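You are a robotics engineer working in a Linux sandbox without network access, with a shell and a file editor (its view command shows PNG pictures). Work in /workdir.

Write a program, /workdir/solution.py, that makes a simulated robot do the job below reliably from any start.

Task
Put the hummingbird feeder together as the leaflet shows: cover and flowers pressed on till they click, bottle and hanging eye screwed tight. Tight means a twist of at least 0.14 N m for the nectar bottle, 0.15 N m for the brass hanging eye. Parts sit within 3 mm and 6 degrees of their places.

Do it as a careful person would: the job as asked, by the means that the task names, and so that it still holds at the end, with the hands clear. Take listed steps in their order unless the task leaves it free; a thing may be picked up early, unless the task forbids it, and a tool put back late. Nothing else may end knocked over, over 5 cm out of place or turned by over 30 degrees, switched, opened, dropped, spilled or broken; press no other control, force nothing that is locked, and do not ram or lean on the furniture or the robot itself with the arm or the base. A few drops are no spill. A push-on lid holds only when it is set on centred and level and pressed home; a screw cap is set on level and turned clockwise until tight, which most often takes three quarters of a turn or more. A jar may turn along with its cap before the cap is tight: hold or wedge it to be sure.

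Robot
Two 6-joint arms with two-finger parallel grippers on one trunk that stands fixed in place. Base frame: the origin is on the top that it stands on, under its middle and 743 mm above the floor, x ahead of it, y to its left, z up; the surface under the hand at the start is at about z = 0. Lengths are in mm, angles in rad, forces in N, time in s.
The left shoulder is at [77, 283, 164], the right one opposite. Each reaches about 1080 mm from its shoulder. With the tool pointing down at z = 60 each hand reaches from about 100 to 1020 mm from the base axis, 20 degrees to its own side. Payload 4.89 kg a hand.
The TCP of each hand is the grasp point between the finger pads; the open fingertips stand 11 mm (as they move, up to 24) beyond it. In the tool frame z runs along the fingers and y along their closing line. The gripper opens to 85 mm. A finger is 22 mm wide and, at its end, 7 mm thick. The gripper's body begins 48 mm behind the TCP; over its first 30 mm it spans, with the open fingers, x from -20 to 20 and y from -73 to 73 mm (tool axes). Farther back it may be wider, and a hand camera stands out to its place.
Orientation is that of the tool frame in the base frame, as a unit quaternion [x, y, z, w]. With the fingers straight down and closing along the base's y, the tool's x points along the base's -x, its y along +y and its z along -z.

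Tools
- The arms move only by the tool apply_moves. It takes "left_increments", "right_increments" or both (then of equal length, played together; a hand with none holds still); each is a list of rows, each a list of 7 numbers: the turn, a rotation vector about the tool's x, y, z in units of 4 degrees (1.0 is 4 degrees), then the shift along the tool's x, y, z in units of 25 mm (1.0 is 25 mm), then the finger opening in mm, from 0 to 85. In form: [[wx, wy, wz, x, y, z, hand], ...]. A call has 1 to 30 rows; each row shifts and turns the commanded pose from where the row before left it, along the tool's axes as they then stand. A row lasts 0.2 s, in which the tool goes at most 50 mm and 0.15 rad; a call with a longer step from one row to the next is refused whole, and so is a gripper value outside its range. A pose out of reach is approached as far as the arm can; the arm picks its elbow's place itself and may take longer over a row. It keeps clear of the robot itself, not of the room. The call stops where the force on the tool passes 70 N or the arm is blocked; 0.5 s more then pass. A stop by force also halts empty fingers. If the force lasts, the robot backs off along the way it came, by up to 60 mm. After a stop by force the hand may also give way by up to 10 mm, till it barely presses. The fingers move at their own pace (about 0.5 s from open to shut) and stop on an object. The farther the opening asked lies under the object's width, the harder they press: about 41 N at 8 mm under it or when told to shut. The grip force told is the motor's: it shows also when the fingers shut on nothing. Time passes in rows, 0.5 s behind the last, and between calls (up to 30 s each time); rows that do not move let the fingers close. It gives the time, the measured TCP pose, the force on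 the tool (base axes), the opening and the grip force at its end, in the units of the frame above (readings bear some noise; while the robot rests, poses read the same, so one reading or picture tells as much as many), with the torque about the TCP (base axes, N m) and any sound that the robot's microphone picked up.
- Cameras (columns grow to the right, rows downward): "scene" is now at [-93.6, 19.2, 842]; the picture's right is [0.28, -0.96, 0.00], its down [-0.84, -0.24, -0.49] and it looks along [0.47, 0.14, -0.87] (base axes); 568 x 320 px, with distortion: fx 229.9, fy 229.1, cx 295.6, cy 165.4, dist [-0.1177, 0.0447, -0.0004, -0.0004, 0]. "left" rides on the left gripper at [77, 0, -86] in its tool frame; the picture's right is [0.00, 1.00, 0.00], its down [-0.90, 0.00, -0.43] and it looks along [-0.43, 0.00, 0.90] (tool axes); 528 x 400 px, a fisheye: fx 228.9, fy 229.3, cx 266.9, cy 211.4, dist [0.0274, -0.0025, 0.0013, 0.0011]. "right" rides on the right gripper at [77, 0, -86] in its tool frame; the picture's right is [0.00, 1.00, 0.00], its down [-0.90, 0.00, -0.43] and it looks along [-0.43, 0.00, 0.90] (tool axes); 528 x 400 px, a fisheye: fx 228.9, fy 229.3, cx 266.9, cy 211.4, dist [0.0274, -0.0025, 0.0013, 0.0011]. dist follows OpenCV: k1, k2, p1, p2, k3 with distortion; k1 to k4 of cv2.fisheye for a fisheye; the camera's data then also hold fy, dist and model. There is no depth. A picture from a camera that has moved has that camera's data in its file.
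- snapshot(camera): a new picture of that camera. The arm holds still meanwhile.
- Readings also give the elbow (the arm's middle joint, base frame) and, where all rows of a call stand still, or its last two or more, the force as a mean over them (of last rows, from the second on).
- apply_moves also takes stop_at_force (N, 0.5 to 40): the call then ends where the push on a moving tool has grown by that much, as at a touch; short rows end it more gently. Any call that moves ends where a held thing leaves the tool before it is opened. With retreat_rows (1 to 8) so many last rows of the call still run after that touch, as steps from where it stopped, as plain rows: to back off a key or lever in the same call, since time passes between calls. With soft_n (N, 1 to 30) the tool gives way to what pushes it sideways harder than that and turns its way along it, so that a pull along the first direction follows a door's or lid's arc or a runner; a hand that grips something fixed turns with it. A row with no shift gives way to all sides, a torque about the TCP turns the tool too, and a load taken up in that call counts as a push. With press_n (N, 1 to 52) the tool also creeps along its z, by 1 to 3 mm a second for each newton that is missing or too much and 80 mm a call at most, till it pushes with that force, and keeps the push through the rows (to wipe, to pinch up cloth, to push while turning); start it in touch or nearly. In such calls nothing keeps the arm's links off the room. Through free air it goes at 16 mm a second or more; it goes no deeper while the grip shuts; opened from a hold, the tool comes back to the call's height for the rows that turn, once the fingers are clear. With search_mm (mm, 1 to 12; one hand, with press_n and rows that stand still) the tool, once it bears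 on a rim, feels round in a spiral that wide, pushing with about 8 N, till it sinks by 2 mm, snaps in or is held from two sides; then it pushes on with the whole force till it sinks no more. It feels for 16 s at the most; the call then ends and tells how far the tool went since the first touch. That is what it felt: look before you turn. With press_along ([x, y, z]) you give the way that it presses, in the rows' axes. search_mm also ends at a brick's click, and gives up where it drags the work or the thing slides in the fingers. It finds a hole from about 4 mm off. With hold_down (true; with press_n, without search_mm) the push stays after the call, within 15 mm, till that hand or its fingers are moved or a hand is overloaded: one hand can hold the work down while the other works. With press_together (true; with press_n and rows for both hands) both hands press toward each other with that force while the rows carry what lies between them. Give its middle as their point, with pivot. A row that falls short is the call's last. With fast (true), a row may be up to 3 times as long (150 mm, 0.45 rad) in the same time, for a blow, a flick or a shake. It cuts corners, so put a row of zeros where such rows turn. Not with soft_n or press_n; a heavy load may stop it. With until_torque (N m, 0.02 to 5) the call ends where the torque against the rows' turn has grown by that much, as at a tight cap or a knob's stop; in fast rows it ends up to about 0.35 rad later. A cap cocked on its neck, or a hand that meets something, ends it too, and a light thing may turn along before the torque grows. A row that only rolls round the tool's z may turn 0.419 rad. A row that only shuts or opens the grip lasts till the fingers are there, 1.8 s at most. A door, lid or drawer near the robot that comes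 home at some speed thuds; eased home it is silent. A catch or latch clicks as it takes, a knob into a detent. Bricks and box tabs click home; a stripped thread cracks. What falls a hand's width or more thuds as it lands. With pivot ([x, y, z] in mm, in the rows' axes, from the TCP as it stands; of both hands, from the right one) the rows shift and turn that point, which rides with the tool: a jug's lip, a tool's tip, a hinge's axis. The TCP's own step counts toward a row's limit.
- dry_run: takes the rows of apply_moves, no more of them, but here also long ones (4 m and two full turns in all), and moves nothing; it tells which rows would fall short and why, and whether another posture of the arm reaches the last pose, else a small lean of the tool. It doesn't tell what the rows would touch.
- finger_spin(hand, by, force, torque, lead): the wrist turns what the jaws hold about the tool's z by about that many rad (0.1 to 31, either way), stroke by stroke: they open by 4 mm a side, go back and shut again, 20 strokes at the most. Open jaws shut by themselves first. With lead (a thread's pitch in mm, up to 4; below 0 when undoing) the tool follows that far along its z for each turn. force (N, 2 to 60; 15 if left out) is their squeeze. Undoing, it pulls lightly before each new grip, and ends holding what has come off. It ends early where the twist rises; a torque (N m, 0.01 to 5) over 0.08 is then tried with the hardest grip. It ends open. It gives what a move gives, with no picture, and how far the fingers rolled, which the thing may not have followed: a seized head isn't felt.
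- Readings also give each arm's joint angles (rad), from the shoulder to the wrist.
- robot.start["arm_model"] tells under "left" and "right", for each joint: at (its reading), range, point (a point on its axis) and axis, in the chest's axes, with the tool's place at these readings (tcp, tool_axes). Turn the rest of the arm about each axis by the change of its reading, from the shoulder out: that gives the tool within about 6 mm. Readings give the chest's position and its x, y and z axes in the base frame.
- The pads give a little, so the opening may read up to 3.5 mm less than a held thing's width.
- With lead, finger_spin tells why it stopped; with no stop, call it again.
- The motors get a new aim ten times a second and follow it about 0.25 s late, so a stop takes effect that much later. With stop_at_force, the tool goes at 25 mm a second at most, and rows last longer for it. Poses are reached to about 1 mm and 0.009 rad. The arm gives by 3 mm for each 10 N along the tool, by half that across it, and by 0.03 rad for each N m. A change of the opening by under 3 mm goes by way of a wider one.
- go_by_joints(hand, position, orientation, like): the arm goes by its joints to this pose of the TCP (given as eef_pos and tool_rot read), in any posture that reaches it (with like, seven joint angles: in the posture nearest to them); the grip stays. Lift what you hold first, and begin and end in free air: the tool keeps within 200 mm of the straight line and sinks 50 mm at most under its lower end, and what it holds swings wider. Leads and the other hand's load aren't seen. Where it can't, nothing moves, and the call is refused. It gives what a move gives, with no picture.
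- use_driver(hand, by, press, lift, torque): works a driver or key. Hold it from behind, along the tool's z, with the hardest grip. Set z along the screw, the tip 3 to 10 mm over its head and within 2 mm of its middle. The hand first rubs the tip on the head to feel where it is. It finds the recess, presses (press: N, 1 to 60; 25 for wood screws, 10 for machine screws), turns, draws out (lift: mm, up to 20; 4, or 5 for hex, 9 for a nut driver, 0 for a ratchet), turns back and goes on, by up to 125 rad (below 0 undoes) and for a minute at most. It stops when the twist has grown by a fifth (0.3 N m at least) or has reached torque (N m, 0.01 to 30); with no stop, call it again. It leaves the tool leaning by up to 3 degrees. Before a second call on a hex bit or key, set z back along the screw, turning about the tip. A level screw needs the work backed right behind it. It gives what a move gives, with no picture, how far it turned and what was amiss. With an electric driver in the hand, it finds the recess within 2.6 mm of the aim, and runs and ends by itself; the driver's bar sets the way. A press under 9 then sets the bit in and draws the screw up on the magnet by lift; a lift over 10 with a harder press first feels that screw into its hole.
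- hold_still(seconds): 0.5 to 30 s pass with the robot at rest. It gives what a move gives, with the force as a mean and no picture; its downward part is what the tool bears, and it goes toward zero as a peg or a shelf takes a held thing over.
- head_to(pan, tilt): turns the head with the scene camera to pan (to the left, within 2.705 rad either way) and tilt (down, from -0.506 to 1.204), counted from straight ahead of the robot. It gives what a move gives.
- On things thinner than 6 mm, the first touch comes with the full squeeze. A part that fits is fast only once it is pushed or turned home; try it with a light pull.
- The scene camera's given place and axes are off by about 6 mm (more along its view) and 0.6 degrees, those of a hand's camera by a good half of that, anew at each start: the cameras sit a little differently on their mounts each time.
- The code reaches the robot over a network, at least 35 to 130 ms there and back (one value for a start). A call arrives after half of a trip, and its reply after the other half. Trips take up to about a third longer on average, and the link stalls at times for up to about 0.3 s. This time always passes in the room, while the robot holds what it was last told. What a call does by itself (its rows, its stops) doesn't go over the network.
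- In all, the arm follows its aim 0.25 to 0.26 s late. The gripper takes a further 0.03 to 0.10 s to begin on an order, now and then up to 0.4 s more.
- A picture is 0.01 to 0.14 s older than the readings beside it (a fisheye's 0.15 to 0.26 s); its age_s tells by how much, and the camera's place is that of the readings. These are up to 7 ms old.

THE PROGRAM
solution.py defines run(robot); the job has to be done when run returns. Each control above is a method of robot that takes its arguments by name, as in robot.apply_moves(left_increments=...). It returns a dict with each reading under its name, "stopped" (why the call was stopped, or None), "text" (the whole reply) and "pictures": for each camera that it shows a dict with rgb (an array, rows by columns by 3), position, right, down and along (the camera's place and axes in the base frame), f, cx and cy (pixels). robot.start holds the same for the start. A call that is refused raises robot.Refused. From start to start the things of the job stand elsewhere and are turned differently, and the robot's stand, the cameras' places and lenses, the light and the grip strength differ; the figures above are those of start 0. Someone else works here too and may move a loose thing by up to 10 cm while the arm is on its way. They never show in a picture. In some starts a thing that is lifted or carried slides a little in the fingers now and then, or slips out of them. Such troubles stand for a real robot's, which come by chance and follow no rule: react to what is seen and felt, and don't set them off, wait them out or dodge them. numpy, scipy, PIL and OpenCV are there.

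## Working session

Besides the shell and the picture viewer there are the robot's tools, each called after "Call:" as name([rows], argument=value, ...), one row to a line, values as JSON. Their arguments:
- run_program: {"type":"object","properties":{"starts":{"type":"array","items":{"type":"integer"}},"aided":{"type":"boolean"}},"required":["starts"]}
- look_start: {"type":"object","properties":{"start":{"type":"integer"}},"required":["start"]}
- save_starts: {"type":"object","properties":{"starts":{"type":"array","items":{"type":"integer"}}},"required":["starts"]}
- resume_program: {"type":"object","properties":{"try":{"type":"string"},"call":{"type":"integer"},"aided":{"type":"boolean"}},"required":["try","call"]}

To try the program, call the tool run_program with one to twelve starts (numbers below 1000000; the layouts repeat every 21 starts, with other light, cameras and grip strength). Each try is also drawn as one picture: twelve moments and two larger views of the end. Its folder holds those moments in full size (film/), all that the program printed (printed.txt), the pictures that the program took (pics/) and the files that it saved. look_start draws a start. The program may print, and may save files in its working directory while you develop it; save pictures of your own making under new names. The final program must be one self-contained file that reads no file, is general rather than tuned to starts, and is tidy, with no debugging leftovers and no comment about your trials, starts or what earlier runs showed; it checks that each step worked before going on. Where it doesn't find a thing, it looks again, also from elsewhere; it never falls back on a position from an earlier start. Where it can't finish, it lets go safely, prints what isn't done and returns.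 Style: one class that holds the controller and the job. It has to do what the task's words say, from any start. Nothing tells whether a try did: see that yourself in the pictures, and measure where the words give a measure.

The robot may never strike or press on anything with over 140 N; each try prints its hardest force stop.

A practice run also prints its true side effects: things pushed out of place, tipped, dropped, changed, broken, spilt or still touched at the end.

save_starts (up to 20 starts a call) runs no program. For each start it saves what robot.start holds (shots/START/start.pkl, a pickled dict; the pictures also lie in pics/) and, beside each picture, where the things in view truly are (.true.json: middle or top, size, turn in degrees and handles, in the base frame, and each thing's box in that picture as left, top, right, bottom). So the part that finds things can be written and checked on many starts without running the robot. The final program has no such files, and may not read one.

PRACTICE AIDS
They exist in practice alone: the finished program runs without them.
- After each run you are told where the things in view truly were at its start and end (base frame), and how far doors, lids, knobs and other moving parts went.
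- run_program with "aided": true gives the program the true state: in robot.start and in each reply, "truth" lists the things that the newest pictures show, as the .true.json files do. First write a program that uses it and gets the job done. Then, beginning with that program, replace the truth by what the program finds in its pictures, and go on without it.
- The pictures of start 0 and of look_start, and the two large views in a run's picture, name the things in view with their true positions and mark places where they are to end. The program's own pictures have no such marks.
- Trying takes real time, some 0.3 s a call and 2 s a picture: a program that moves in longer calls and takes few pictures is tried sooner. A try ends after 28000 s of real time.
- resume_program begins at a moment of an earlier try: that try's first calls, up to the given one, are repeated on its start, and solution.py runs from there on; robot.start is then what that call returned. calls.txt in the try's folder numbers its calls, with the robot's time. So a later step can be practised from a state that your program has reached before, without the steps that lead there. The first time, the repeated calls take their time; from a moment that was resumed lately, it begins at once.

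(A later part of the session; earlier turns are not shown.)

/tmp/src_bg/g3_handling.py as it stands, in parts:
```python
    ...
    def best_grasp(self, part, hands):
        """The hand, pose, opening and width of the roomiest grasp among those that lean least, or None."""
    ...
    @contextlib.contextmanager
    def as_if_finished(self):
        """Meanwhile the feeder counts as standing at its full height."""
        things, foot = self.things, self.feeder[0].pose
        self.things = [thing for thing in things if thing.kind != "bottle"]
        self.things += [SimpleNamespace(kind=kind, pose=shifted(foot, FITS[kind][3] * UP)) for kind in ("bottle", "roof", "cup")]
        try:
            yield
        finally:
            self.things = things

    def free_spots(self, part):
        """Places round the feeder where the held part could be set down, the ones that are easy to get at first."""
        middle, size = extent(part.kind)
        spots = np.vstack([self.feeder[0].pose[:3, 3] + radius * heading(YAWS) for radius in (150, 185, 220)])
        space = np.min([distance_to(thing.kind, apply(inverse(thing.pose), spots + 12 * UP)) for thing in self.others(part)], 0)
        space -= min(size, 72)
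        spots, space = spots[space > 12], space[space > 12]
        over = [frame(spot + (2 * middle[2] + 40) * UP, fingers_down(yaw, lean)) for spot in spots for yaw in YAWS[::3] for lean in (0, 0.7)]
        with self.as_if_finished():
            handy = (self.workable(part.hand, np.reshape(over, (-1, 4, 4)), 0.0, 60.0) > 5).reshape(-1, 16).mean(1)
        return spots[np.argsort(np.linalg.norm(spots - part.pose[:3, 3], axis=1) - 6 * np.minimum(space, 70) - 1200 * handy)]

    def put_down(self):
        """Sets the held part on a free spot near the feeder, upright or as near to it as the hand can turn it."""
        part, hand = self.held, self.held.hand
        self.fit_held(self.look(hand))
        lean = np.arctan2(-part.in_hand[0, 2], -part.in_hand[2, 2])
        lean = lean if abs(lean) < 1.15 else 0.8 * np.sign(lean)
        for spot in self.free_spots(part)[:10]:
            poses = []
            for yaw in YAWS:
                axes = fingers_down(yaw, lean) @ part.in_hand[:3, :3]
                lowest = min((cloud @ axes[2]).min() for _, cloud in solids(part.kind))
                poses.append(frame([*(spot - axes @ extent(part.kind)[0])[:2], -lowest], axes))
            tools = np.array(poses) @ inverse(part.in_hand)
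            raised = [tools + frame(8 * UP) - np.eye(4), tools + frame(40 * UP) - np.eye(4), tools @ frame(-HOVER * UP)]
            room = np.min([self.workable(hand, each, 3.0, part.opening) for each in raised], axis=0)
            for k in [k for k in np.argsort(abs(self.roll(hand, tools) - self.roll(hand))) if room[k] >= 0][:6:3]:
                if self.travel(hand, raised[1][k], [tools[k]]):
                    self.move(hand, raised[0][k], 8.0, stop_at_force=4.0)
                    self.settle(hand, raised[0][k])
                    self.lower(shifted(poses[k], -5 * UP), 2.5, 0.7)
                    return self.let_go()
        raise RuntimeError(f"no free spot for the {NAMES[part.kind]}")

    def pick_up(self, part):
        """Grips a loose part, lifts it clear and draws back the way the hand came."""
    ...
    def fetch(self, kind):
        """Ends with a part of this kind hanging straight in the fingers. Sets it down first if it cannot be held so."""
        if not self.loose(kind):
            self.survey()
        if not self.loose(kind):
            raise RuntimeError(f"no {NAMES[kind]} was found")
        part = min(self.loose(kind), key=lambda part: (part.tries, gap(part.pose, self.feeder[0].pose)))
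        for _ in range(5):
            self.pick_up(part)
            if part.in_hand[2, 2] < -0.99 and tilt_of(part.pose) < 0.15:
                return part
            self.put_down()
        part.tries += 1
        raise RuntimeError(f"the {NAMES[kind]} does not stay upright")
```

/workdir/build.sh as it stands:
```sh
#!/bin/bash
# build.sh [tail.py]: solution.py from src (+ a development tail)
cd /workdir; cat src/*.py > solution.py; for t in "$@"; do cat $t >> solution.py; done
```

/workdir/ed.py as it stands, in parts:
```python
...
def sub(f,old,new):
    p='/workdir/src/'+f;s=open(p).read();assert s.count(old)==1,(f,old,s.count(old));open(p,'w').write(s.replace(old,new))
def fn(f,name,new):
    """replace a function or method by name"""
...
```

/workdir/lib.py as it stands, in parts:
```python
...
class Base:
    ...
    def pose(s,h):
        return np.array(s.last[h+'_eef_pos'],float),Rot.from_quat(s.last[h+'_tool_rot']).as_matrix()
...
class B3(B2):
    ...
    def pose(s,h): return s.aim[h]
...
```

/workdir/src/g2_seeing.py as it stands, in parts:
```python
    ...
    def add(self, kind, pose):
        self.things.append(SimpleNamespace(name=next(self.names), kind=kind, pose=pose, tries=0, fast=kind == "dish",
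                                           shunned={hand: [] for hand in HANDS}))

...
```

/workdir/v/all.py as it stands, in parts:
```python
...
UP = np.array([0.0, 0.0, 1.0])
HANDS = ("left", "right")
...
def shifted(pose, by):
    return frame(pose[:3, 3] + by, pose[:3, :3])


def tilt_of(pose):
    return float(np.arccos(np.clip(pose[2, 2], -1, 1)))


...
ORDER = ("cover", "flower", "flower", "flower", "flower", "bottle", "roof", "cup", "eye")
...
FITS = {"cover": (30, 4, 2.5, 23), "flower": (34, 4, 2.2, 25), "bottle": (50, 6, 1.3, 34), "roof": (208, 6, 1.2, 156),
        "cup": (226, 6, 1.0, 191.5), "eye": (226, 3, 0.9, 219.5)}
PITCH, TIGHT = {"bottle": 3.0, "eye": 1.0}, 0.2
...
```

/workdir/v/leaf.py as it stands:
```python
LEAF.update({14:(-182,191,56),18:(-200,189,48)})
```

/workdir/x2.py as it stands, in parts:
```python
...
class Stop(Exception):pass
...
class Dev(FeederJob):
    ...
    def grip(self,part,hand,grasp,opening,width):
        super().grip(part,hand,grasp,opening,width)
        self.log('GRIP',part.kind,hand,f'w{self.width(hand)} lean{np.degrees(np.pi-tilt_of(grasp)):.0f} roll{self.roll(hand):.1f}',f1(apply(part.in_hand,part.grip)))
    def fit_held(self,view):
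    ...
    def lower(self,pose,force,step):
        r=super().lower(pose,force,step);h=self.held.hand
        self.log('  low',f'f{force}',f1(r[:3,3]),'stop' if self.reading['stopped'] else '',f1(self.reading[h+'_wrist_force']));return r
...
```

```bash
cd /workdir; head -90 runs/028_start25/log.txt | cut -c1-150; cat v/f1.txt | cut -c1-330
```

```text
58s r89 c24 p10 SURVEY [] blo(203,-166) cov(156,261) dis(240,35) roo(208,451) lea(510,355 y-86) cup(316,314) bot(411,-142) flo(97,-182) eye(309,205) f
87s r104 c27 p11  feeder True (238.9 34.4) moved0.8 err(0.9 -0.6 0.0) t0 dyaw-1
92s r108 c29 p12  feeder True (236.5 34.5) moved2.4 err(-1.5 -0.5 -0.0) t0 dyaw-0
96s r113 c31 p13  feeder True (239.5 36.3) moved3.6 err(1.5 1.3 -0.0) t0 dyaw-2
101s r118 c33 p14  feeder True (239.2 36.7) moved0.4 err(1.2 1.7 -0.0) t0 dyaw-0
101s r119 c33 p14 CAL right (-1.2 -0.0 8.1) (-1.4 -0.6 -1.7) err(-0.1 0.5 -0.0) t0 dyaw-0
110s r125 c36 p15  rec cover 1 True (159.3 261.0 0.0) tilt0 moved1.9 err(0.3 1.0 -0.6) t0 dyaw-0
116s r130 c40 p16  rec cover 2 True (159.3 260.5 -0.0) tilt0 moved0.5 err(0.3 0.5 -0.6) t0 dyaw-0
123s r136 c44 p16 GRIP cover right w39.8 lean0 roll-0.2 (0.5 0.0 16.1)
128s r142 c47 p17  held cover shift (0.1 0.3 0.1) deg (-0.1 -0.6 0.0) err(0.3 0.2 0.0) t0 dyaw0
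128s r142 c47 p17  feeder True (238.1 36.5) moved1.0 err(0.1 1.5 -0.0) t0 dyaw-0
131s r145 c48 p17 FEEL cover (238.1 36.5 23.0)
136s r149 c50 p17   low f4.0 (239.1 36.7 23.8)  (0.2 -1.4 1.9)
138s r151 c51 p17 HEARD ['snap']
138s r151 c51 p17   low f4.0 (238.4 36.0 22.7) stop (-0.2 1.0 -0.4)
143s r156 c55 p18  feeder True (238.8 36.0) moved0.9 err(-0.2 -0.0 -0.6) t0 dyaw-0
143s r156 c55 p18 INSPECT cover True 0.3 err(-0.2 -0.0 -0.3) t0 dyaw-0 [('dish', -87.0), ('cover', -87.0)]
154s r166 c58 p19  rec flower 1 True (94.8 -48.2 0.0) tilt0 moved3.5 err(-0.2 1.8 0.3) t0
160s r175 c61 p20  rec flower 2 True (94.2 -48.4 0.0) tilt0 moved0.6 err(-0.8 1.6 0.3) t0
169s r180 c65 p20 GRIP flower right w28.2 lean34 roll1.7 (3.7 0.0 23.0)
171s r183 c67 p21  held flower shift (-0.1 0.1 -0.9) deg (-0.0 0.3 0.0) err(-0.8 0.7 0.6) t1
190s r198 c75 p21   low f2.5 (452.2 -21.2 0.6) stop (-0.9 0.8 0.5)
193s r200 c77 p21 PUT flower (452.2 -21.2 0.6) tilt0
199s r208 c79 p22  rec flower 1 True (453.0 -21.2 0.0) tilt0 moved0.8 err(1.0 0.8 0.3) t0
202s r214 c81 p23  rec flower 2 True (452.8 -21.3 -0.0) tilt0 moved0.3 err(0.8 0.7 0.2) t0
212s r221 c86 p23 GRIP flower right w27.7 lean0 roll0.2 (0.0 0.0 19.2)
218s r228 c89 p24  held flower shift (0.2 0.1 0.0) deg (-0.0 -0.0 0.0) err(0.4 0.9 0.2) t0
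218s r228 c89 p24  feeder True (238.7 36.6) moved0.6 err(-0.3 0.6 -0.6) t0 dyaw-0
220s r230 c90 p24 FEEL flower (236.6 82.5 25.0)
226s r235 c92 p24   low f4.0 (237.6 82.9 26.7)  (-1.1 -1.5 0.3)
227s r237 c93 p24 HEARD ['snap']
227s r237 c93 p24   low f4.0 (237.2 82.9 25.4) stop (-0.9 0.5 -1.5)
232s r242 c97 p25  feeder True (239.7 37.7) moved1.5 err(0.7 1.7 -0.6) t0 dyaw0
232s r242 c97 p25 INSPECT flower True 0.9 err(0.7 1.7 0.1) t0 [('dish', -88.0), ('cover', -88.0)]
248s r252 c101 p26  feeder True (242.2 38.2) moved2.6 err(3.2 2.2 -0.6) t0 dyaw0
253s r256 c103 p27  feeder True (238.2 32.9) moved6.6 err(-0.8 -3.1 -0.6) t0 dyaw-0
257s r260 c105 p28  feeder True (235.0 35.9) moved4.3 err(-4.0 -0.1 -0.6) t0 dyaw0
262s r264 c107 p29  feeder True (237.6 40.7) moved5.5 err(-1.4 4.7 -0.6) t0 dyaw1
262s r265 c107 p29 CAL left (2.7 -1.4 5.0) (-1.2 2.4 -0.8) err(-0.4 1.0 0.0) t0 dyaw0
266s r270 c109 p30  rec flower 1 True (97.8 -182.3 20.5) tilt180 moved0.8 err(-0.2 0.7 0.3) t180
300s r307 c113 p31  rec flower 2 True (97.7 -182.3 20.5) tilt180 moved0.1 err(-0.3 0.7 0.2) t180
306s r314 c116 p32  rec flower 3 True (97.6 -182.3 20.5) tilt180 moved0.0 err(-0.4 0.7 0.3) t180
316s r320 c120 p32 GRIP flower left w25.9 lean43 roll1.5 (-6.9 0.0 22.5)
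318s r323 c122 p33  held flower shift (0.0 0.1 0.2) deg (0.0 0.1 0.0) err(-0.4 0.3 0.2) t180
335s r339 c127 p33   low f2.5 (328.4 -132.0 14.5) stop (-0.1 0.6 0.9)
338s r341 c129 p33 PUT flower (328.4 -132.0 14.5) tilt92
357s r357 c133 p34  rec flower 1 True (323.6 -139.4 3.1) tilt51 moved8.8 err(1.1 1.5 0.6) t51
362s r366 c135 p35  rec flower 2 True (323.7 -139.5 3.1) tilt51 moved0.2 err(0.4 1.1 0.6) t51
367s r375 c138 p36  rec flower 3 True (323.8 -139.5 3.1) tilt51 moved0.1 err(0.5 1.1 0.6) t51
379s r382 c144 p36 GRIP flower right w27.7 lean25 roll-2.1 (-0.5 0.0 18.6)
382s r386 c146 p37  held flower shift (0.1 0.1 -0.2) deg (-0.0 -0.0 -0.0) err(0.4 1.7 0.5) t51
403s r408 c152 p37   low f2.5 (348.0 -153.6 1.6) stop (-0.2 0.6 0.5)
406s r410 c154 p37 PUT flower (348.0 -153.6 1.6) tilt0
412s r416 c156 p38  rec flower 1 True (347.3 -153.1 -0.0) tilt0 moved0.8 err(0.3 0.9 0.2) t0
416s r423 c158 p39  rec flower 2 True (347.3 -153.2 -0.0) tilt0 moved0.1 err(0.3 0.8 0.2) t0
426s r430 c163 p39 GRIP flower right w27.3 lean11 roll0.4 (-0.2 0.0 21.5)
428s r434 c165 p40  held flower shift (-0.1 0.3 -0.4) deg (0.0 0.2 -0.0) err(0.2 0.9 0.3) t1
439s r447 c172 p40   low f2.5 (349.2 -153.2 0.3) stop (0.5 -0.1 0.5)
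442s r449 c174 p40 PUT flower (349.2 -153.2 0.3) tilt1
445s r454 c176 p41  rec flower 1 True (350.1 -153.5 0.0) tilt0 moved1.0 err(1.1 0.5 0.3) t0
448s r460 c178 p42  rec flower 2 True (350.1 -153.4 0.0) tilt0 moved0.1 err(1.1 0.6 0.3) t0
459s r467 c183 p42 GRIP flower right w27.1 lean11 roll0.5 (-0.0 0.0 20.8)
461s r470 c185 p43  held flower shift (0.6 0.2 -0.6) deg (-0.0 0.0 0.0) err(0.2 0.7 -0.1) t0
471s r480 c190 p43   low f2.5 (348.7 -153.0 0.4) stop (-0.2 0.0 -0.5)
474s r482 c192 p43 PUT flower (348.7 -153.0 0.4) tilt0
477s r487 c194 p44  rec flower 1 True (349.5 -152.6 -0.0) tilt0 moved0.9 err(0.5 0.4 0.2) t0
480s r492 c196 p45  rec flower 2 True (349.4 -152.6 -0.0) tilt0 moved0.1 err(0.4 0.4 0.2) t0
489s r498 c200 p45 GRIP flower right w26.9 lean11 roll0.4 (0.4 0.0 21.3)
491s r501 c202 p46  held flower shift (0.1 0.2 0.1) deg (-0.0 0.1 0.0) err(0.5 0.6 -0.0) t0
503s r511 c209 p46   low f2.5 (348.9 -153.2 -0.1) stop (0.0 -0.5 -0.2)
506s r513 c211 p46 PUT flower (348.9 -153.2 -0.1) tilt0
Trying again: the feeding flower does not stay upright
516s r521 c214 p47  rec flower 1 True (77.4 -207.5 0.0) tilt0 moved2.5 err(-0.6 0.5 0.3) t0
522s r527 c217 p48  rec flower 2 True (77.7 -207.1 0.0) tilt0 moved0.5 err(-0.3 0.9 0.3) t0
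533s r533 c223 p48 GRIP flower left w27.9 lean0 roll-0.2 (-0.2 0.0 19.2)
539s r540 c226 p49  held flower shift (0.2 0.2 0.4) deg (-0.0 0.0 0.0) err(0.4 0.4 -0.5) t0
539s r540 c226 p49  feeder True (238.8 36.8) moved0.3 err(-0.2 0.8 -0.6) t0 dyaw1
541s r542 c227 p49 FEEL flower (240.8 -9.1 25.0)
548s r547 c230 p49   low f4.0 (240.6 -8.9 27.2)  (0.9 0.3 0.6)
550s r550 c231 p49 HEARD ['snap']
550s r550 c231 p49   low f4.0 (240.6 -9.0 24.8) stop (-0.7 -1.0 -0.1)
555s r555 c235 p50  feeder True (238.5 37.0) moved0.3 err(-0.5 1.0 -0.6) t0 dyaw0
555s r555 c235 p50 INSPECT flower True 0.8 err(-0.8 1.0 0.1) t0 [('dish', -88.0), ('cover', -88.0)]
568s r567 c239 p51  rec flower 1 True (124.3 -293.5 -0.0) tilt0 moved3.2 err(0.3 -0.5 0.2) t0
573s r574 c241 p52  rec flower 2 True (124.1 -293.4 -0.0) tilt0 moved0.3 err(0.1 -0.4 0.2) t0
584s r582 c247 p52 GRIP flower right w27.4 lean23 roll-2.5 (0.3 0.0 22.9)
586s r586 c249 p53  held flower shift (-0.2 0.1 -0.4) deg (0.0 0.3 -0.0) err(-0.4 -0.5 0.1) t1
600s r599 c255 p53   low f2.5 (398.7 -55.6 0.6) stop (1.0 -0.1 -0.1)
603s r601 c257 p53 PUT flower (398.7 -55.6 0.6) tilt0
608s r607 c259 p54  rec flower 1 True (399.1 -54.5 -0.0) tilt0 moved1.2 err(1.1 0.5 0.2) t0
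0 t633 cpu18 coR flR flR flR flL roR11 >(300,320) boR roR cuR eyR
1 t701 cpu40 coR flR flR44 >(431,82) flR flR flR cuR >(275,352) boR roL cuR eyL
2 t642 cpu20 coR flR flR flR flR cuR23 >(302,365) boR roL cuR eyR
3 t639 cpu20 coR flR flR flR flR11 >(486,-124) flR boR roL cuR eyR
4 t430 cpu32 coR flR34 >(451,-22) flR flR43 >(341,-148) [no room to grip the feeding flower] flL flR23 >(451,-22) flR [no room to grip the feeding flower] [no room to grip the feeding flower] [no room to grip the feeding flower] [no room to grip the feeding flower] [no room to grip the feeding flower] [no room to grip the feedin
5 t710 cpu29 coR flR flR flR flR cuR23 >(267,377) eyR23 >(458,47) boR roL cuR eyR
6 t668 cpu19 coR flR flR flR flR roL11 >(421,323) cuR >(520,-46) boR roR cuR eyR
7 t729 cpu35 coR flR flL32 >(437,4) flR flR25 >(462,-21) flR flR cuR23 >(93,192) boR roL cuR eyL
8 t619 cpu30 coR flR flR flR flL boR roL cuR eyR
9 t700 cpu28 coR flR flR flR flL25 >(516,39) flR cuR23 >(481,-7) boR roL cuR eyR
10 t665 cpu19 coR11 >(277,397) coR flR flR flR flR cuR11 >(121,127) boR roL cuR eyR
11 t634 cpu21 coR flR flR flR flR cuR34 >(280,311) boR roL cuR eyR
12 t623 cpu17 coR flR flR flR flR boR roL cuL eyR
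13 t648 cpu21 coR flR flR flR flR cuR34 >(522,41) boR roL cuR eyL
14 t653 cpu21 coR flR flR11 >(409,-35) flR flR flR cuR23 >(363,-70) eyR34 >(196,-92) boR roR cuR eyR
15 t604 cpu15 coR flR flR flR flR eyR34 >(370,-161) boR roR cuR eyR
16 t703 cpu50 coR flR flR flR flL32 >(450,106) flR roL11 >(328,367) boR roR cuR eyR
17 t647 cpu39 coR flR flR flR flR roL11 >(359,371) boR roR cuR eyL
18 t578 cpu13 coR flR flR flR flR boR roR cuR eyR
19 t647 cpu19 coR flR flR flR flR cuR34 >(97,170) boR roL cuR eyL
20 t625 cpu16 coR flR flR flR flR boR roL cuR eyR
42 t633 cpu16 coR flR flR flR ~fl(261,-288) flL roR11 >(300,320) ~bo(442,49) boR roR cuR eyR
43 t702 cpu35 coR ~fl(514,213) flR ~fl(417,212) flR flR44 >(431,82) flR ~fl(146,-125) flR cuR >(275,352) ~bo(525,-69) boR roL cuR eyL
44 t654 cpu20 ~co(330,395) coR flR flR flR flR cuR23 >(302,365) boR roL cuR ~ey(454,341) eyR
45 t639 cpu18 coR flR flR flR flR11 >(486,-124) flR boR roL cuR eyR
46 t934 cpu53 coR ~fl(170,-346) flR34 >(451,-22) flR flR43 >(341,-148) [no room to grip the feeding flower] flL flR23 >(451,-22) flR [no room to grip the feeding flower] ~fl(369,-182) flR44 >(348,-156) flR11 >(348,-156) flR11 >(348,-156) flR11 >(348,-156) flR11 >(348,-156) [the feeding flower does not stay upright] ~fl(312,-114)
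47 t709 cpu29 coR flR flR ~fl(406,-201) flR ~fl(461,-250) flR cuR23 >(267,377) eyR23 >(458,47) boR roL cuR ~ey(509,49) eyR
48 t668 cpu18 coR flR flR flR flR roL11 >(421,323) cuR >(520,-46) boR roR cuR eyR
49 t730 cpu35 coR flR flL32 >(437,4) flR flR25 >(462,-21) flR flR cuR23 >(93,192) ~bo(166,-96) boR roL cuR eyL
50 t646 cpu38 coR flR flR flR ~fl(109,-186) flL boR roL ~cu(47,149) cuL ~ey(150,292) eyL23 >(162,198) eyR
51 t701 cpu27 coR ~fl(457,292) flR ~fl(483,232) flR flR flL25 >(516,39) flR cuR23 >(481,-7) boR ~ro(188,674) roL ~cu(552,17) cuR eyR
52 t668 cpu22 coR11 >(277,397) coR flR flR ~fl(259,58) flR ~fl(154,-65) flR cuR11 >(121,127) ~bo(425,-187) boR roL cuR ~ey(450,323) eyR
53 t656 cpu20 ~co(280,387) coR ~fl(518,24) flR flR flR ~fl(184,-240) flL cuR34 >(280,311) ~bo(582,-128) boR ~ro(341,599) roL ~cu(368,306) cuR eyR
54 t661 cpu19 ~co(364,372) coR ~fl(123,-46) flR23 >(385,233) flR ~fl(332,-241) flR flR flR ~bo(403,116) boR ~ro(245,628) roL ~cu(416,515) cuL ~ey(448,247) eyR
55 t695 cpu25 coR flR ~fl(132,-224) flR flR flL cuR34 >(522,41) ~bo(111,1) boR34 >(118,94) boR ~ro(435,702) roL cuR eyL
56 t657 cpu21 coR ~fl(315,437) flR flR11 >(409,-35) flR flR ~fl(266,359) flR cuR23 >(363,-70) eyR34 >(196,-92) ~bo(513,115) boR ~ro(-90,-176) roR cuR eyR
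57 t605 cpu16 coR flR flR ~fl(555,196) flR flR eyR34 >(370,-161) ~bo(440,-1) boR roR cuR eyR
58 t727 cpu38 ~di(189,105) coR flR ~fl(379,173) flR flR flL32 >(189,-115) flR roL11 >(299,295) eyR >(402,161) boR roR ~cu(513,320) cuR eyR
59 t644 cpu38 coR flR ~fl(421,-188) flR ~fl(472,-139) flR flR roL11 >(359,371) ~bo(498,211) boR roR ~cu(115,133) cuR ~ey(421,512) eyL
60 t610 cpu16 ~co(97,-147) coR flR flR flR flR boR ~ro(-41,-146) roR cuR ~ey(169,200) eyR11 >(395,-127) eyR
61 t660 cpu21 coR flR flR flR flR cuR34 >(97,170) boR roL cuR ~ey(441,370) eyR
62 t648 cpu19 coR flR flR ~fl(157,43) flR11 >(509,39) flR ~fl(400,-17) flR boR roL cuR eyR
63 t643 cpu15 coR flR ~fl(387,-150) flR flR ~fl(162,-231) flL roR11 >(300,320) boR ~ro(259,302) roR cuR eyR
64 t736 cpu38 coR flR ~fl(488,231) flR44 >(431,82) flR flR flR11 >(438,139) flR cuR >(275,352) ~bo(387,-24) boR roL ~cu(225,303) cuR eyL
65 t690 cpu23 ~co(327,374) coR ~fl(121,202) flR flR flR flR cuR23 >(302,365) boR roL cuR ~ey(378,291) eyR11 >(469,-39) eyR
66 t635 cpu18 coR flR ~fl(86,30) flR ~fl(134,99) flR11 >(486,-124) flR ~fl(164,145) flR boR ~ro(363,575) roL cuR eyR
67 t392 cpu26 coR ~fl(66,-286) flR34 >(451,-22) flR flR43 >(341,-148) [no room to grip the feeding flower] ~fl(66,-245) flL flL [no room to grip the feeding flower] [no room to grip the feeding flower] [no room to grip the feeding flower] ~fl(339,-88) [no room to grip the feeding flower] [no room to grip the feeding flower] ~fl(
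68 t704 cpu26 coR flR flR flR flR cuR23 >(267,377) eyR23 >(458,47) boR ~ro(346,541) roL ~cu(336,401) cuR ~ey(385,61) eyR
69 t697 cpu19 coR flR flR flR flR roL11 >(421,323) cuR >(520,-46) boR roR cuR ~ey(250,125) eyR11 >(474,-81) eyR
70 t730 cpu34 coR flR ~fl(318,-243) flL32 >(437,4) flR ~fl(355,-282) flR25 >(462,-21) flR ~fl(371,-242) flR cuR23 >(93,192) ~bo(201,-85) boR ~ro(319,703) roL cuR ~ey(392,469) eyL
71 t626 cpu19 ~co(393,283) coR flR ~fl(110,-176) flR flR flL ~bo(476,-208) boR ~ro(296,607) roL cuR eyR
72 t737 cpu31 coR ~fl(414,266) flR ~fl(501,302) flR ~fl(431,300) flR flL25 >(516,39) flR cuR23 >(481,-7) boR roL cuR ~ey(240,273) eyL11 >(325,369) eyR
73 t665 cpu19 coR11 >(277,397) coR ~fl(138,163) flR ~fl(187,168) flR ~fl(248,26) flR flR cuR11 >(121,127) boR ~ro(282,660) roL cuR eyR
74 t636 cpu21 coR flR flR flR flR cuR34 >(280,311) boR ~ro(456,619) roL cuR eyR
75 t631 cpu15 ~co(383,354) coR flR flR flR ~fl(329,-213) flR ~bo(443,143) boR roL cuL eyR
76 t683 cpu23 coR flR flR flR ~fl(144,-268) flL11 >(487,-5) flR cuR34 >(522,41) ~bo(176,-10) boR ~ro(329,682) roL ~cu(615,23) cuR eyL
77 t658 cpu20 coR flR ~fl(282,411) flR11 >(409,-35) flR flR ~fl(557,276) flR cuR23 >(363,-70) eyR34 >(196,-92) boR ~ro(-11,-137) roR cuR ~ey(222,-37) eyR
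78 t626 cpu17 coR flR flR flR flR eyR34 >(370,-161) boR roR ~cu(233,-270) cuR11 >(451,-80) cuR ~ey(394,-250) eyR
79 t686 cpu42 coR ~fl(478,174) flR ~fl(438,197) flR flR flL32 >(450,106) flR roL11 >(328,367) boR ~ro(368,383) roR cuR eyR
80 t655 cpu18 coR ~fl(284,-256) flR ~fl(339,-320) flR ~fl(300,-254) flR ~fl(264,-192) flR roL11 >(359,371) boR roR cuR ~ey(309,520) eyL
81 t701 cpu29 coR ~fl(322,279) flR ~fl(370,315) flR flR flR ~bo(596,274) boL [no way to the feeder with the nectar bottle] >(459,29) boR ~ro(-40,-182) roR cuR ~ey(102,223) eyR34 >(395,-127) eyR
Traceback (most recent call last):
  File "/tmp/fake_bg.py", line 82, in <module>
    J=Fake(s);t0=time.time()
  File "/tmp/fake_bg.py", line 24, in __init__
    r=R();r.start=pickle.load(open(f'/workdir/shots/{s%42}/start.pkl','rb'));super().__init__(r)
                              ~~~~^^^^^^^^^^^^^^^^^^^^^^^^^^^^^^^^^^^^^^^^^
FileNotFoundError: [Errno 2] No such file or directory: '/workdir/shots/40/start.pkl'
```

```bash
cd /workdir; python3 - <<'E'
exec(open('ed.py').read())
f='g3_handling.py'
fn(f,'as_if_finished','''
    def at_turn_of(self, part):
        """Meanwhile the parts that go on before this one count as being on the feeder."""
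        things, foot, earlier = self.things, self.feeder[0].pose, ORDER[:ORDER.index(part.kind)]
        stack = [SimpleNamespace(kind=kind, pose=shifted(foot, FITS[kind][3] * UP)) for kind in earlier if kind != "flower"]
        self.things = [thing for thing in things if thing.kind not in earlier] + stack
        try:
            yield
        finally:
            self.things = things
''')
sub(f,'''        with self.as_if_finished():
            handy =''','''        with self.at_turn_of(part):
            handy =''')
sub(f,'''        return spots[np.argsort(np.linalg.norm(spots - part.pose[:3, 3], axis=1) - 6 * np.minimum(space, 70) - 1200 * handy)]
''','''        used = sum(np.linalg.norm(spots - spot, axis=1) < 50 for spot in part.spots)
        return spots[np.argsort(np.linalg.norm(spots - part.pose[:3, 3], axis=1) - 6 * np.minimum(space, 70) - 1200 * handy + 200 * used)]
''')
sub(f,'''                    self.lower(shifted(poses[k], -5 * UP), 2.5, 0.7)
''','''                    self.lower(shifted(poses[k], -5 * UP), 2.5, 0.7)
                    part.spots.append(spot)
''')
sub(f,'''            with self.as_if_finished():
                choice = self.best_grasp(part, HANDS)
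            if not choice or tilt_of(choice[1]) < 3.1:
''','''            with self.at_turn_of(part):
                choice = self.best_grasp(part, HANDS)
            if not choice or np.pi - tilt_of(choice[1]) > (0.1 if kind in PITCH else 0.25):
''')
sub(f,'''        for _ in range(5):
            self.pick_up(part)
            if part.in_hand[2, 2] < -0.99 and tilt_of(part.pose) < 0.15:
''','''        for lean in (0.1,) * 5 if kind in PITCH else (0.25, 0.25, 0.45, 0.45, 0.45):
            self.pick_up(part)
            if np.pi - tilt_of(part.in_hand) < lean and tilt_of(part.pose) < 0.15:
''')
sub('g2_seeing.py','''shunned={hand: [] for hand in HANDS}))''','''spots=[], shunned={hand: [] for hand in HANDS}))''')
E
sed -i 's#shots/{s%42}/start.pkl#shots/{s%21}/start.pkl#' fake.py
python3 - <<'E'
s=open('/workdir/x2.py').read()
s=s.replace("        super().grip(part,hand,grasp,opening,width)\n","        self.grips=getattr(self,'grips',0)+1\n        if self.grips>24:raise Stop()\n        super().grip(part,hand,grasp,opening,width)\n")
open('/workdir/x2.py','w').write(s)
E
export OMP_NUM_THREADS=1 OPENBLAS_NUM_THREADS=1; python3 -c "exec(open('dev.py').read())"; (timeout 560 python3 fake.py 4 46 67 0 1 2 3 5 6 7 8 > v/f1.txt 2>&1 &) ; sleep 2; timeout 560 python3 fake.py 9 10 11 12 13 14 15 16 17 18 19 20 55 81 > v/f2.txt 2>&1; sleep 10; cat v/f1.txt v/f2.txt | cut -c1-300
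```

```text
4 t754 cpu29 coR flR34 >(107,166) flR flR43 >(441,-25) flR44 >(423,35) flR flL flR23 >(451,-22) flR boR roR11 cuR eyR
46 t752 cpu29 coR ~fl(170,-346) flR34 >(107,166) flR flR43 >(441,-25) flR44 >(423,35) flR flL flR23 >(451,-22) flR boR ~ro(239,416) roR11 ~cu(282,357) cuR eyR
67 t729 cpu24 coR ~fl(66,-286) flR34 >(107,166) flR flR43 >(441,-25) flR44 >(423,35) flR ~fl(66,-245) flL flL boR roR11 cuR ~ey(309,265) eyR
0 t620 cpu21 coR flR flR flR flL boR roR11 cuR eyR
1 t648 cpu16 coR flR flR44 >(403,139) flR flR flR boR roL cuR11 eyL
2 t642 cpu16 coR flR flR flR flR cuR23 >(302,365) boR roL cuR eyR
3 t613 cpu9 coR flR flR flR flR11 boR roL cuR eyR
5 t710 cpu16 coR flR flR flR flR cuR23 >(267,377) eyR23 >(458,47) boR roL cuR eyR
6 t616 cpu8 coR flR flR flR flR boR roL11 cuR11 eyR
7 t729 cpu19 coR flR flL32 >(437,4) flR flR25 >(497,25) flR flR cuR23 >(93,192) boR roL cuR eyL
8 t619 cpu15 coR flR flR flR flL boR roL cuR eyR
9 t699 cpu28 coR flR flR flR flL25 >(481,-7) flR cuR23 >(481,-7) boR roL cuR eyR
10 t626 cpu17 coR11 flR flR flR flR boR roL cuR11 eyR
11 t634 cpu19 coR flR flR flR flR cuR34 >(337,304) boR roL cuR eyR
12 t623 cpu16 coR flR flR flR flR boR roL cuL eyR
13 t648 cpu15 coR flR flR flR flR cuR34 >(522,41) boR roL cuR eyL
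14 t625 cpu15 coR flR flR11 flR flR cuR23 >(363,-70) eyR34 >(196,-92) boR roR cuR eyR
15 t604 cpu12 coR flR flR flR flR eyR34 >(370,-161) boR roR cuR eyR
16 t666 cpu14 coR flR flR flR flL32 >(450,106) flR boR roL11 cuR eyR
17 t641 cpu15 coR flR flR flR flR boR roL11 cuR eyL
18 t578 cpu7 coR flR flR flR flR boR roR cuR eyR
19 t647 cpu10 coR flR flR flR flR cuR34 >(97,170) boR roL cuR eyL
20 t625 cpu9 coR flR flR flR flR boR roL cuR eyR
55 t695 cpu13 coR flR ~fl(132,-224) flR flR flL cuR34 >(522,41) ~bo(111,1) boR34 >(118,94) boR ~ro(435,702) roL cuR eyL
81 t694 cpu14 coR ~fl(322,279) flR ~fl(370,315) flR flR flR ~bo(596,274) boL [no way to the feeder with the nectar bottle] >(459,29) boR ~ro(-40,-182) roR cuR ~ey(102,223) eyR34 >(395,-127) eyR
```

```bash
cd /workdir; ./build.sh x2.py x4.py
```

```text
(no output)
```

Call:
run_program(starts=[35], aided=true)

```text
start 35: the program ran to its end; ended at 968 s after 516 calls; force stops 0; side effects: none; picture: runs/029_start35/film.png
truly, at the start (base frame, mm): nectar dish middle [253.0, 121.0, 15.0], turned 44.0 degrees; copper rain roof middle [-108.0, -119.0, 18.0], turned -65.0 degrees; ant moat cup middle [96.0, -238.0, 14.0], turned 167.0 degrees; feeder cover middle [153.0, -80.0, 14.0], turned -43.0 degrees; feeding flower middle [321.0, 361.0, 10.0], turned -142.0 degrees; feeding flower middle [494.0, 334.0, 10.0], turned -127.0 degrees; feeding flower middle [182.0, 250.0, 10.0], turned -121.0 degrees; feeding flower middle [332.0, 4.0, 10.0], turned 106.0 degrees; nectar bottle middle [463.0, 81.0, 96.0], turned 166.0 degrees; brass hanging eye middle [117.0, 21.0, 23.0], turned 53.0 degrees; drying block middle [396.0, 262.0, 10.0], turned 45.0 degrees
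truly, at the end (base frame, mm): nectar dish middle [254.0, 121.0, 15.0], turned -26.0 degrees; copper rain roof middle [254.0, 121.0, 174.0], turned 110.0 degrees; ant moat cup middle [254.0, 120.0, 205.0], turned 56.0 degrees; feeder cover middle [254.0, 121.0, 37.0], turned 170.0 degrees; feeding flower middle [299.0, 113.0, 36.0], turned 103.0 degrees; feeding flower middle [208.0, 129.0, 36.0], turned 115.0 degrees; feeding flower middle [246.0, 76.0, 36.0], turned 48.0 degrees; feeding flower middle [262.0, 166.0, 36.0], turned -24.0 degrees; nectar bottle middle [254.0, 121.0, 130.0], turned -174.0 degrees; brass hanging eye middle [254.0, 121.0, 242.0], turned 38.0 degrees
Trying again: the fingers did not shut on the feeder cover
Trying again: the hanging eye is not home yet
The hanging eye looks home, but a snap joint was not heard to take.
The feeder is put together.
```

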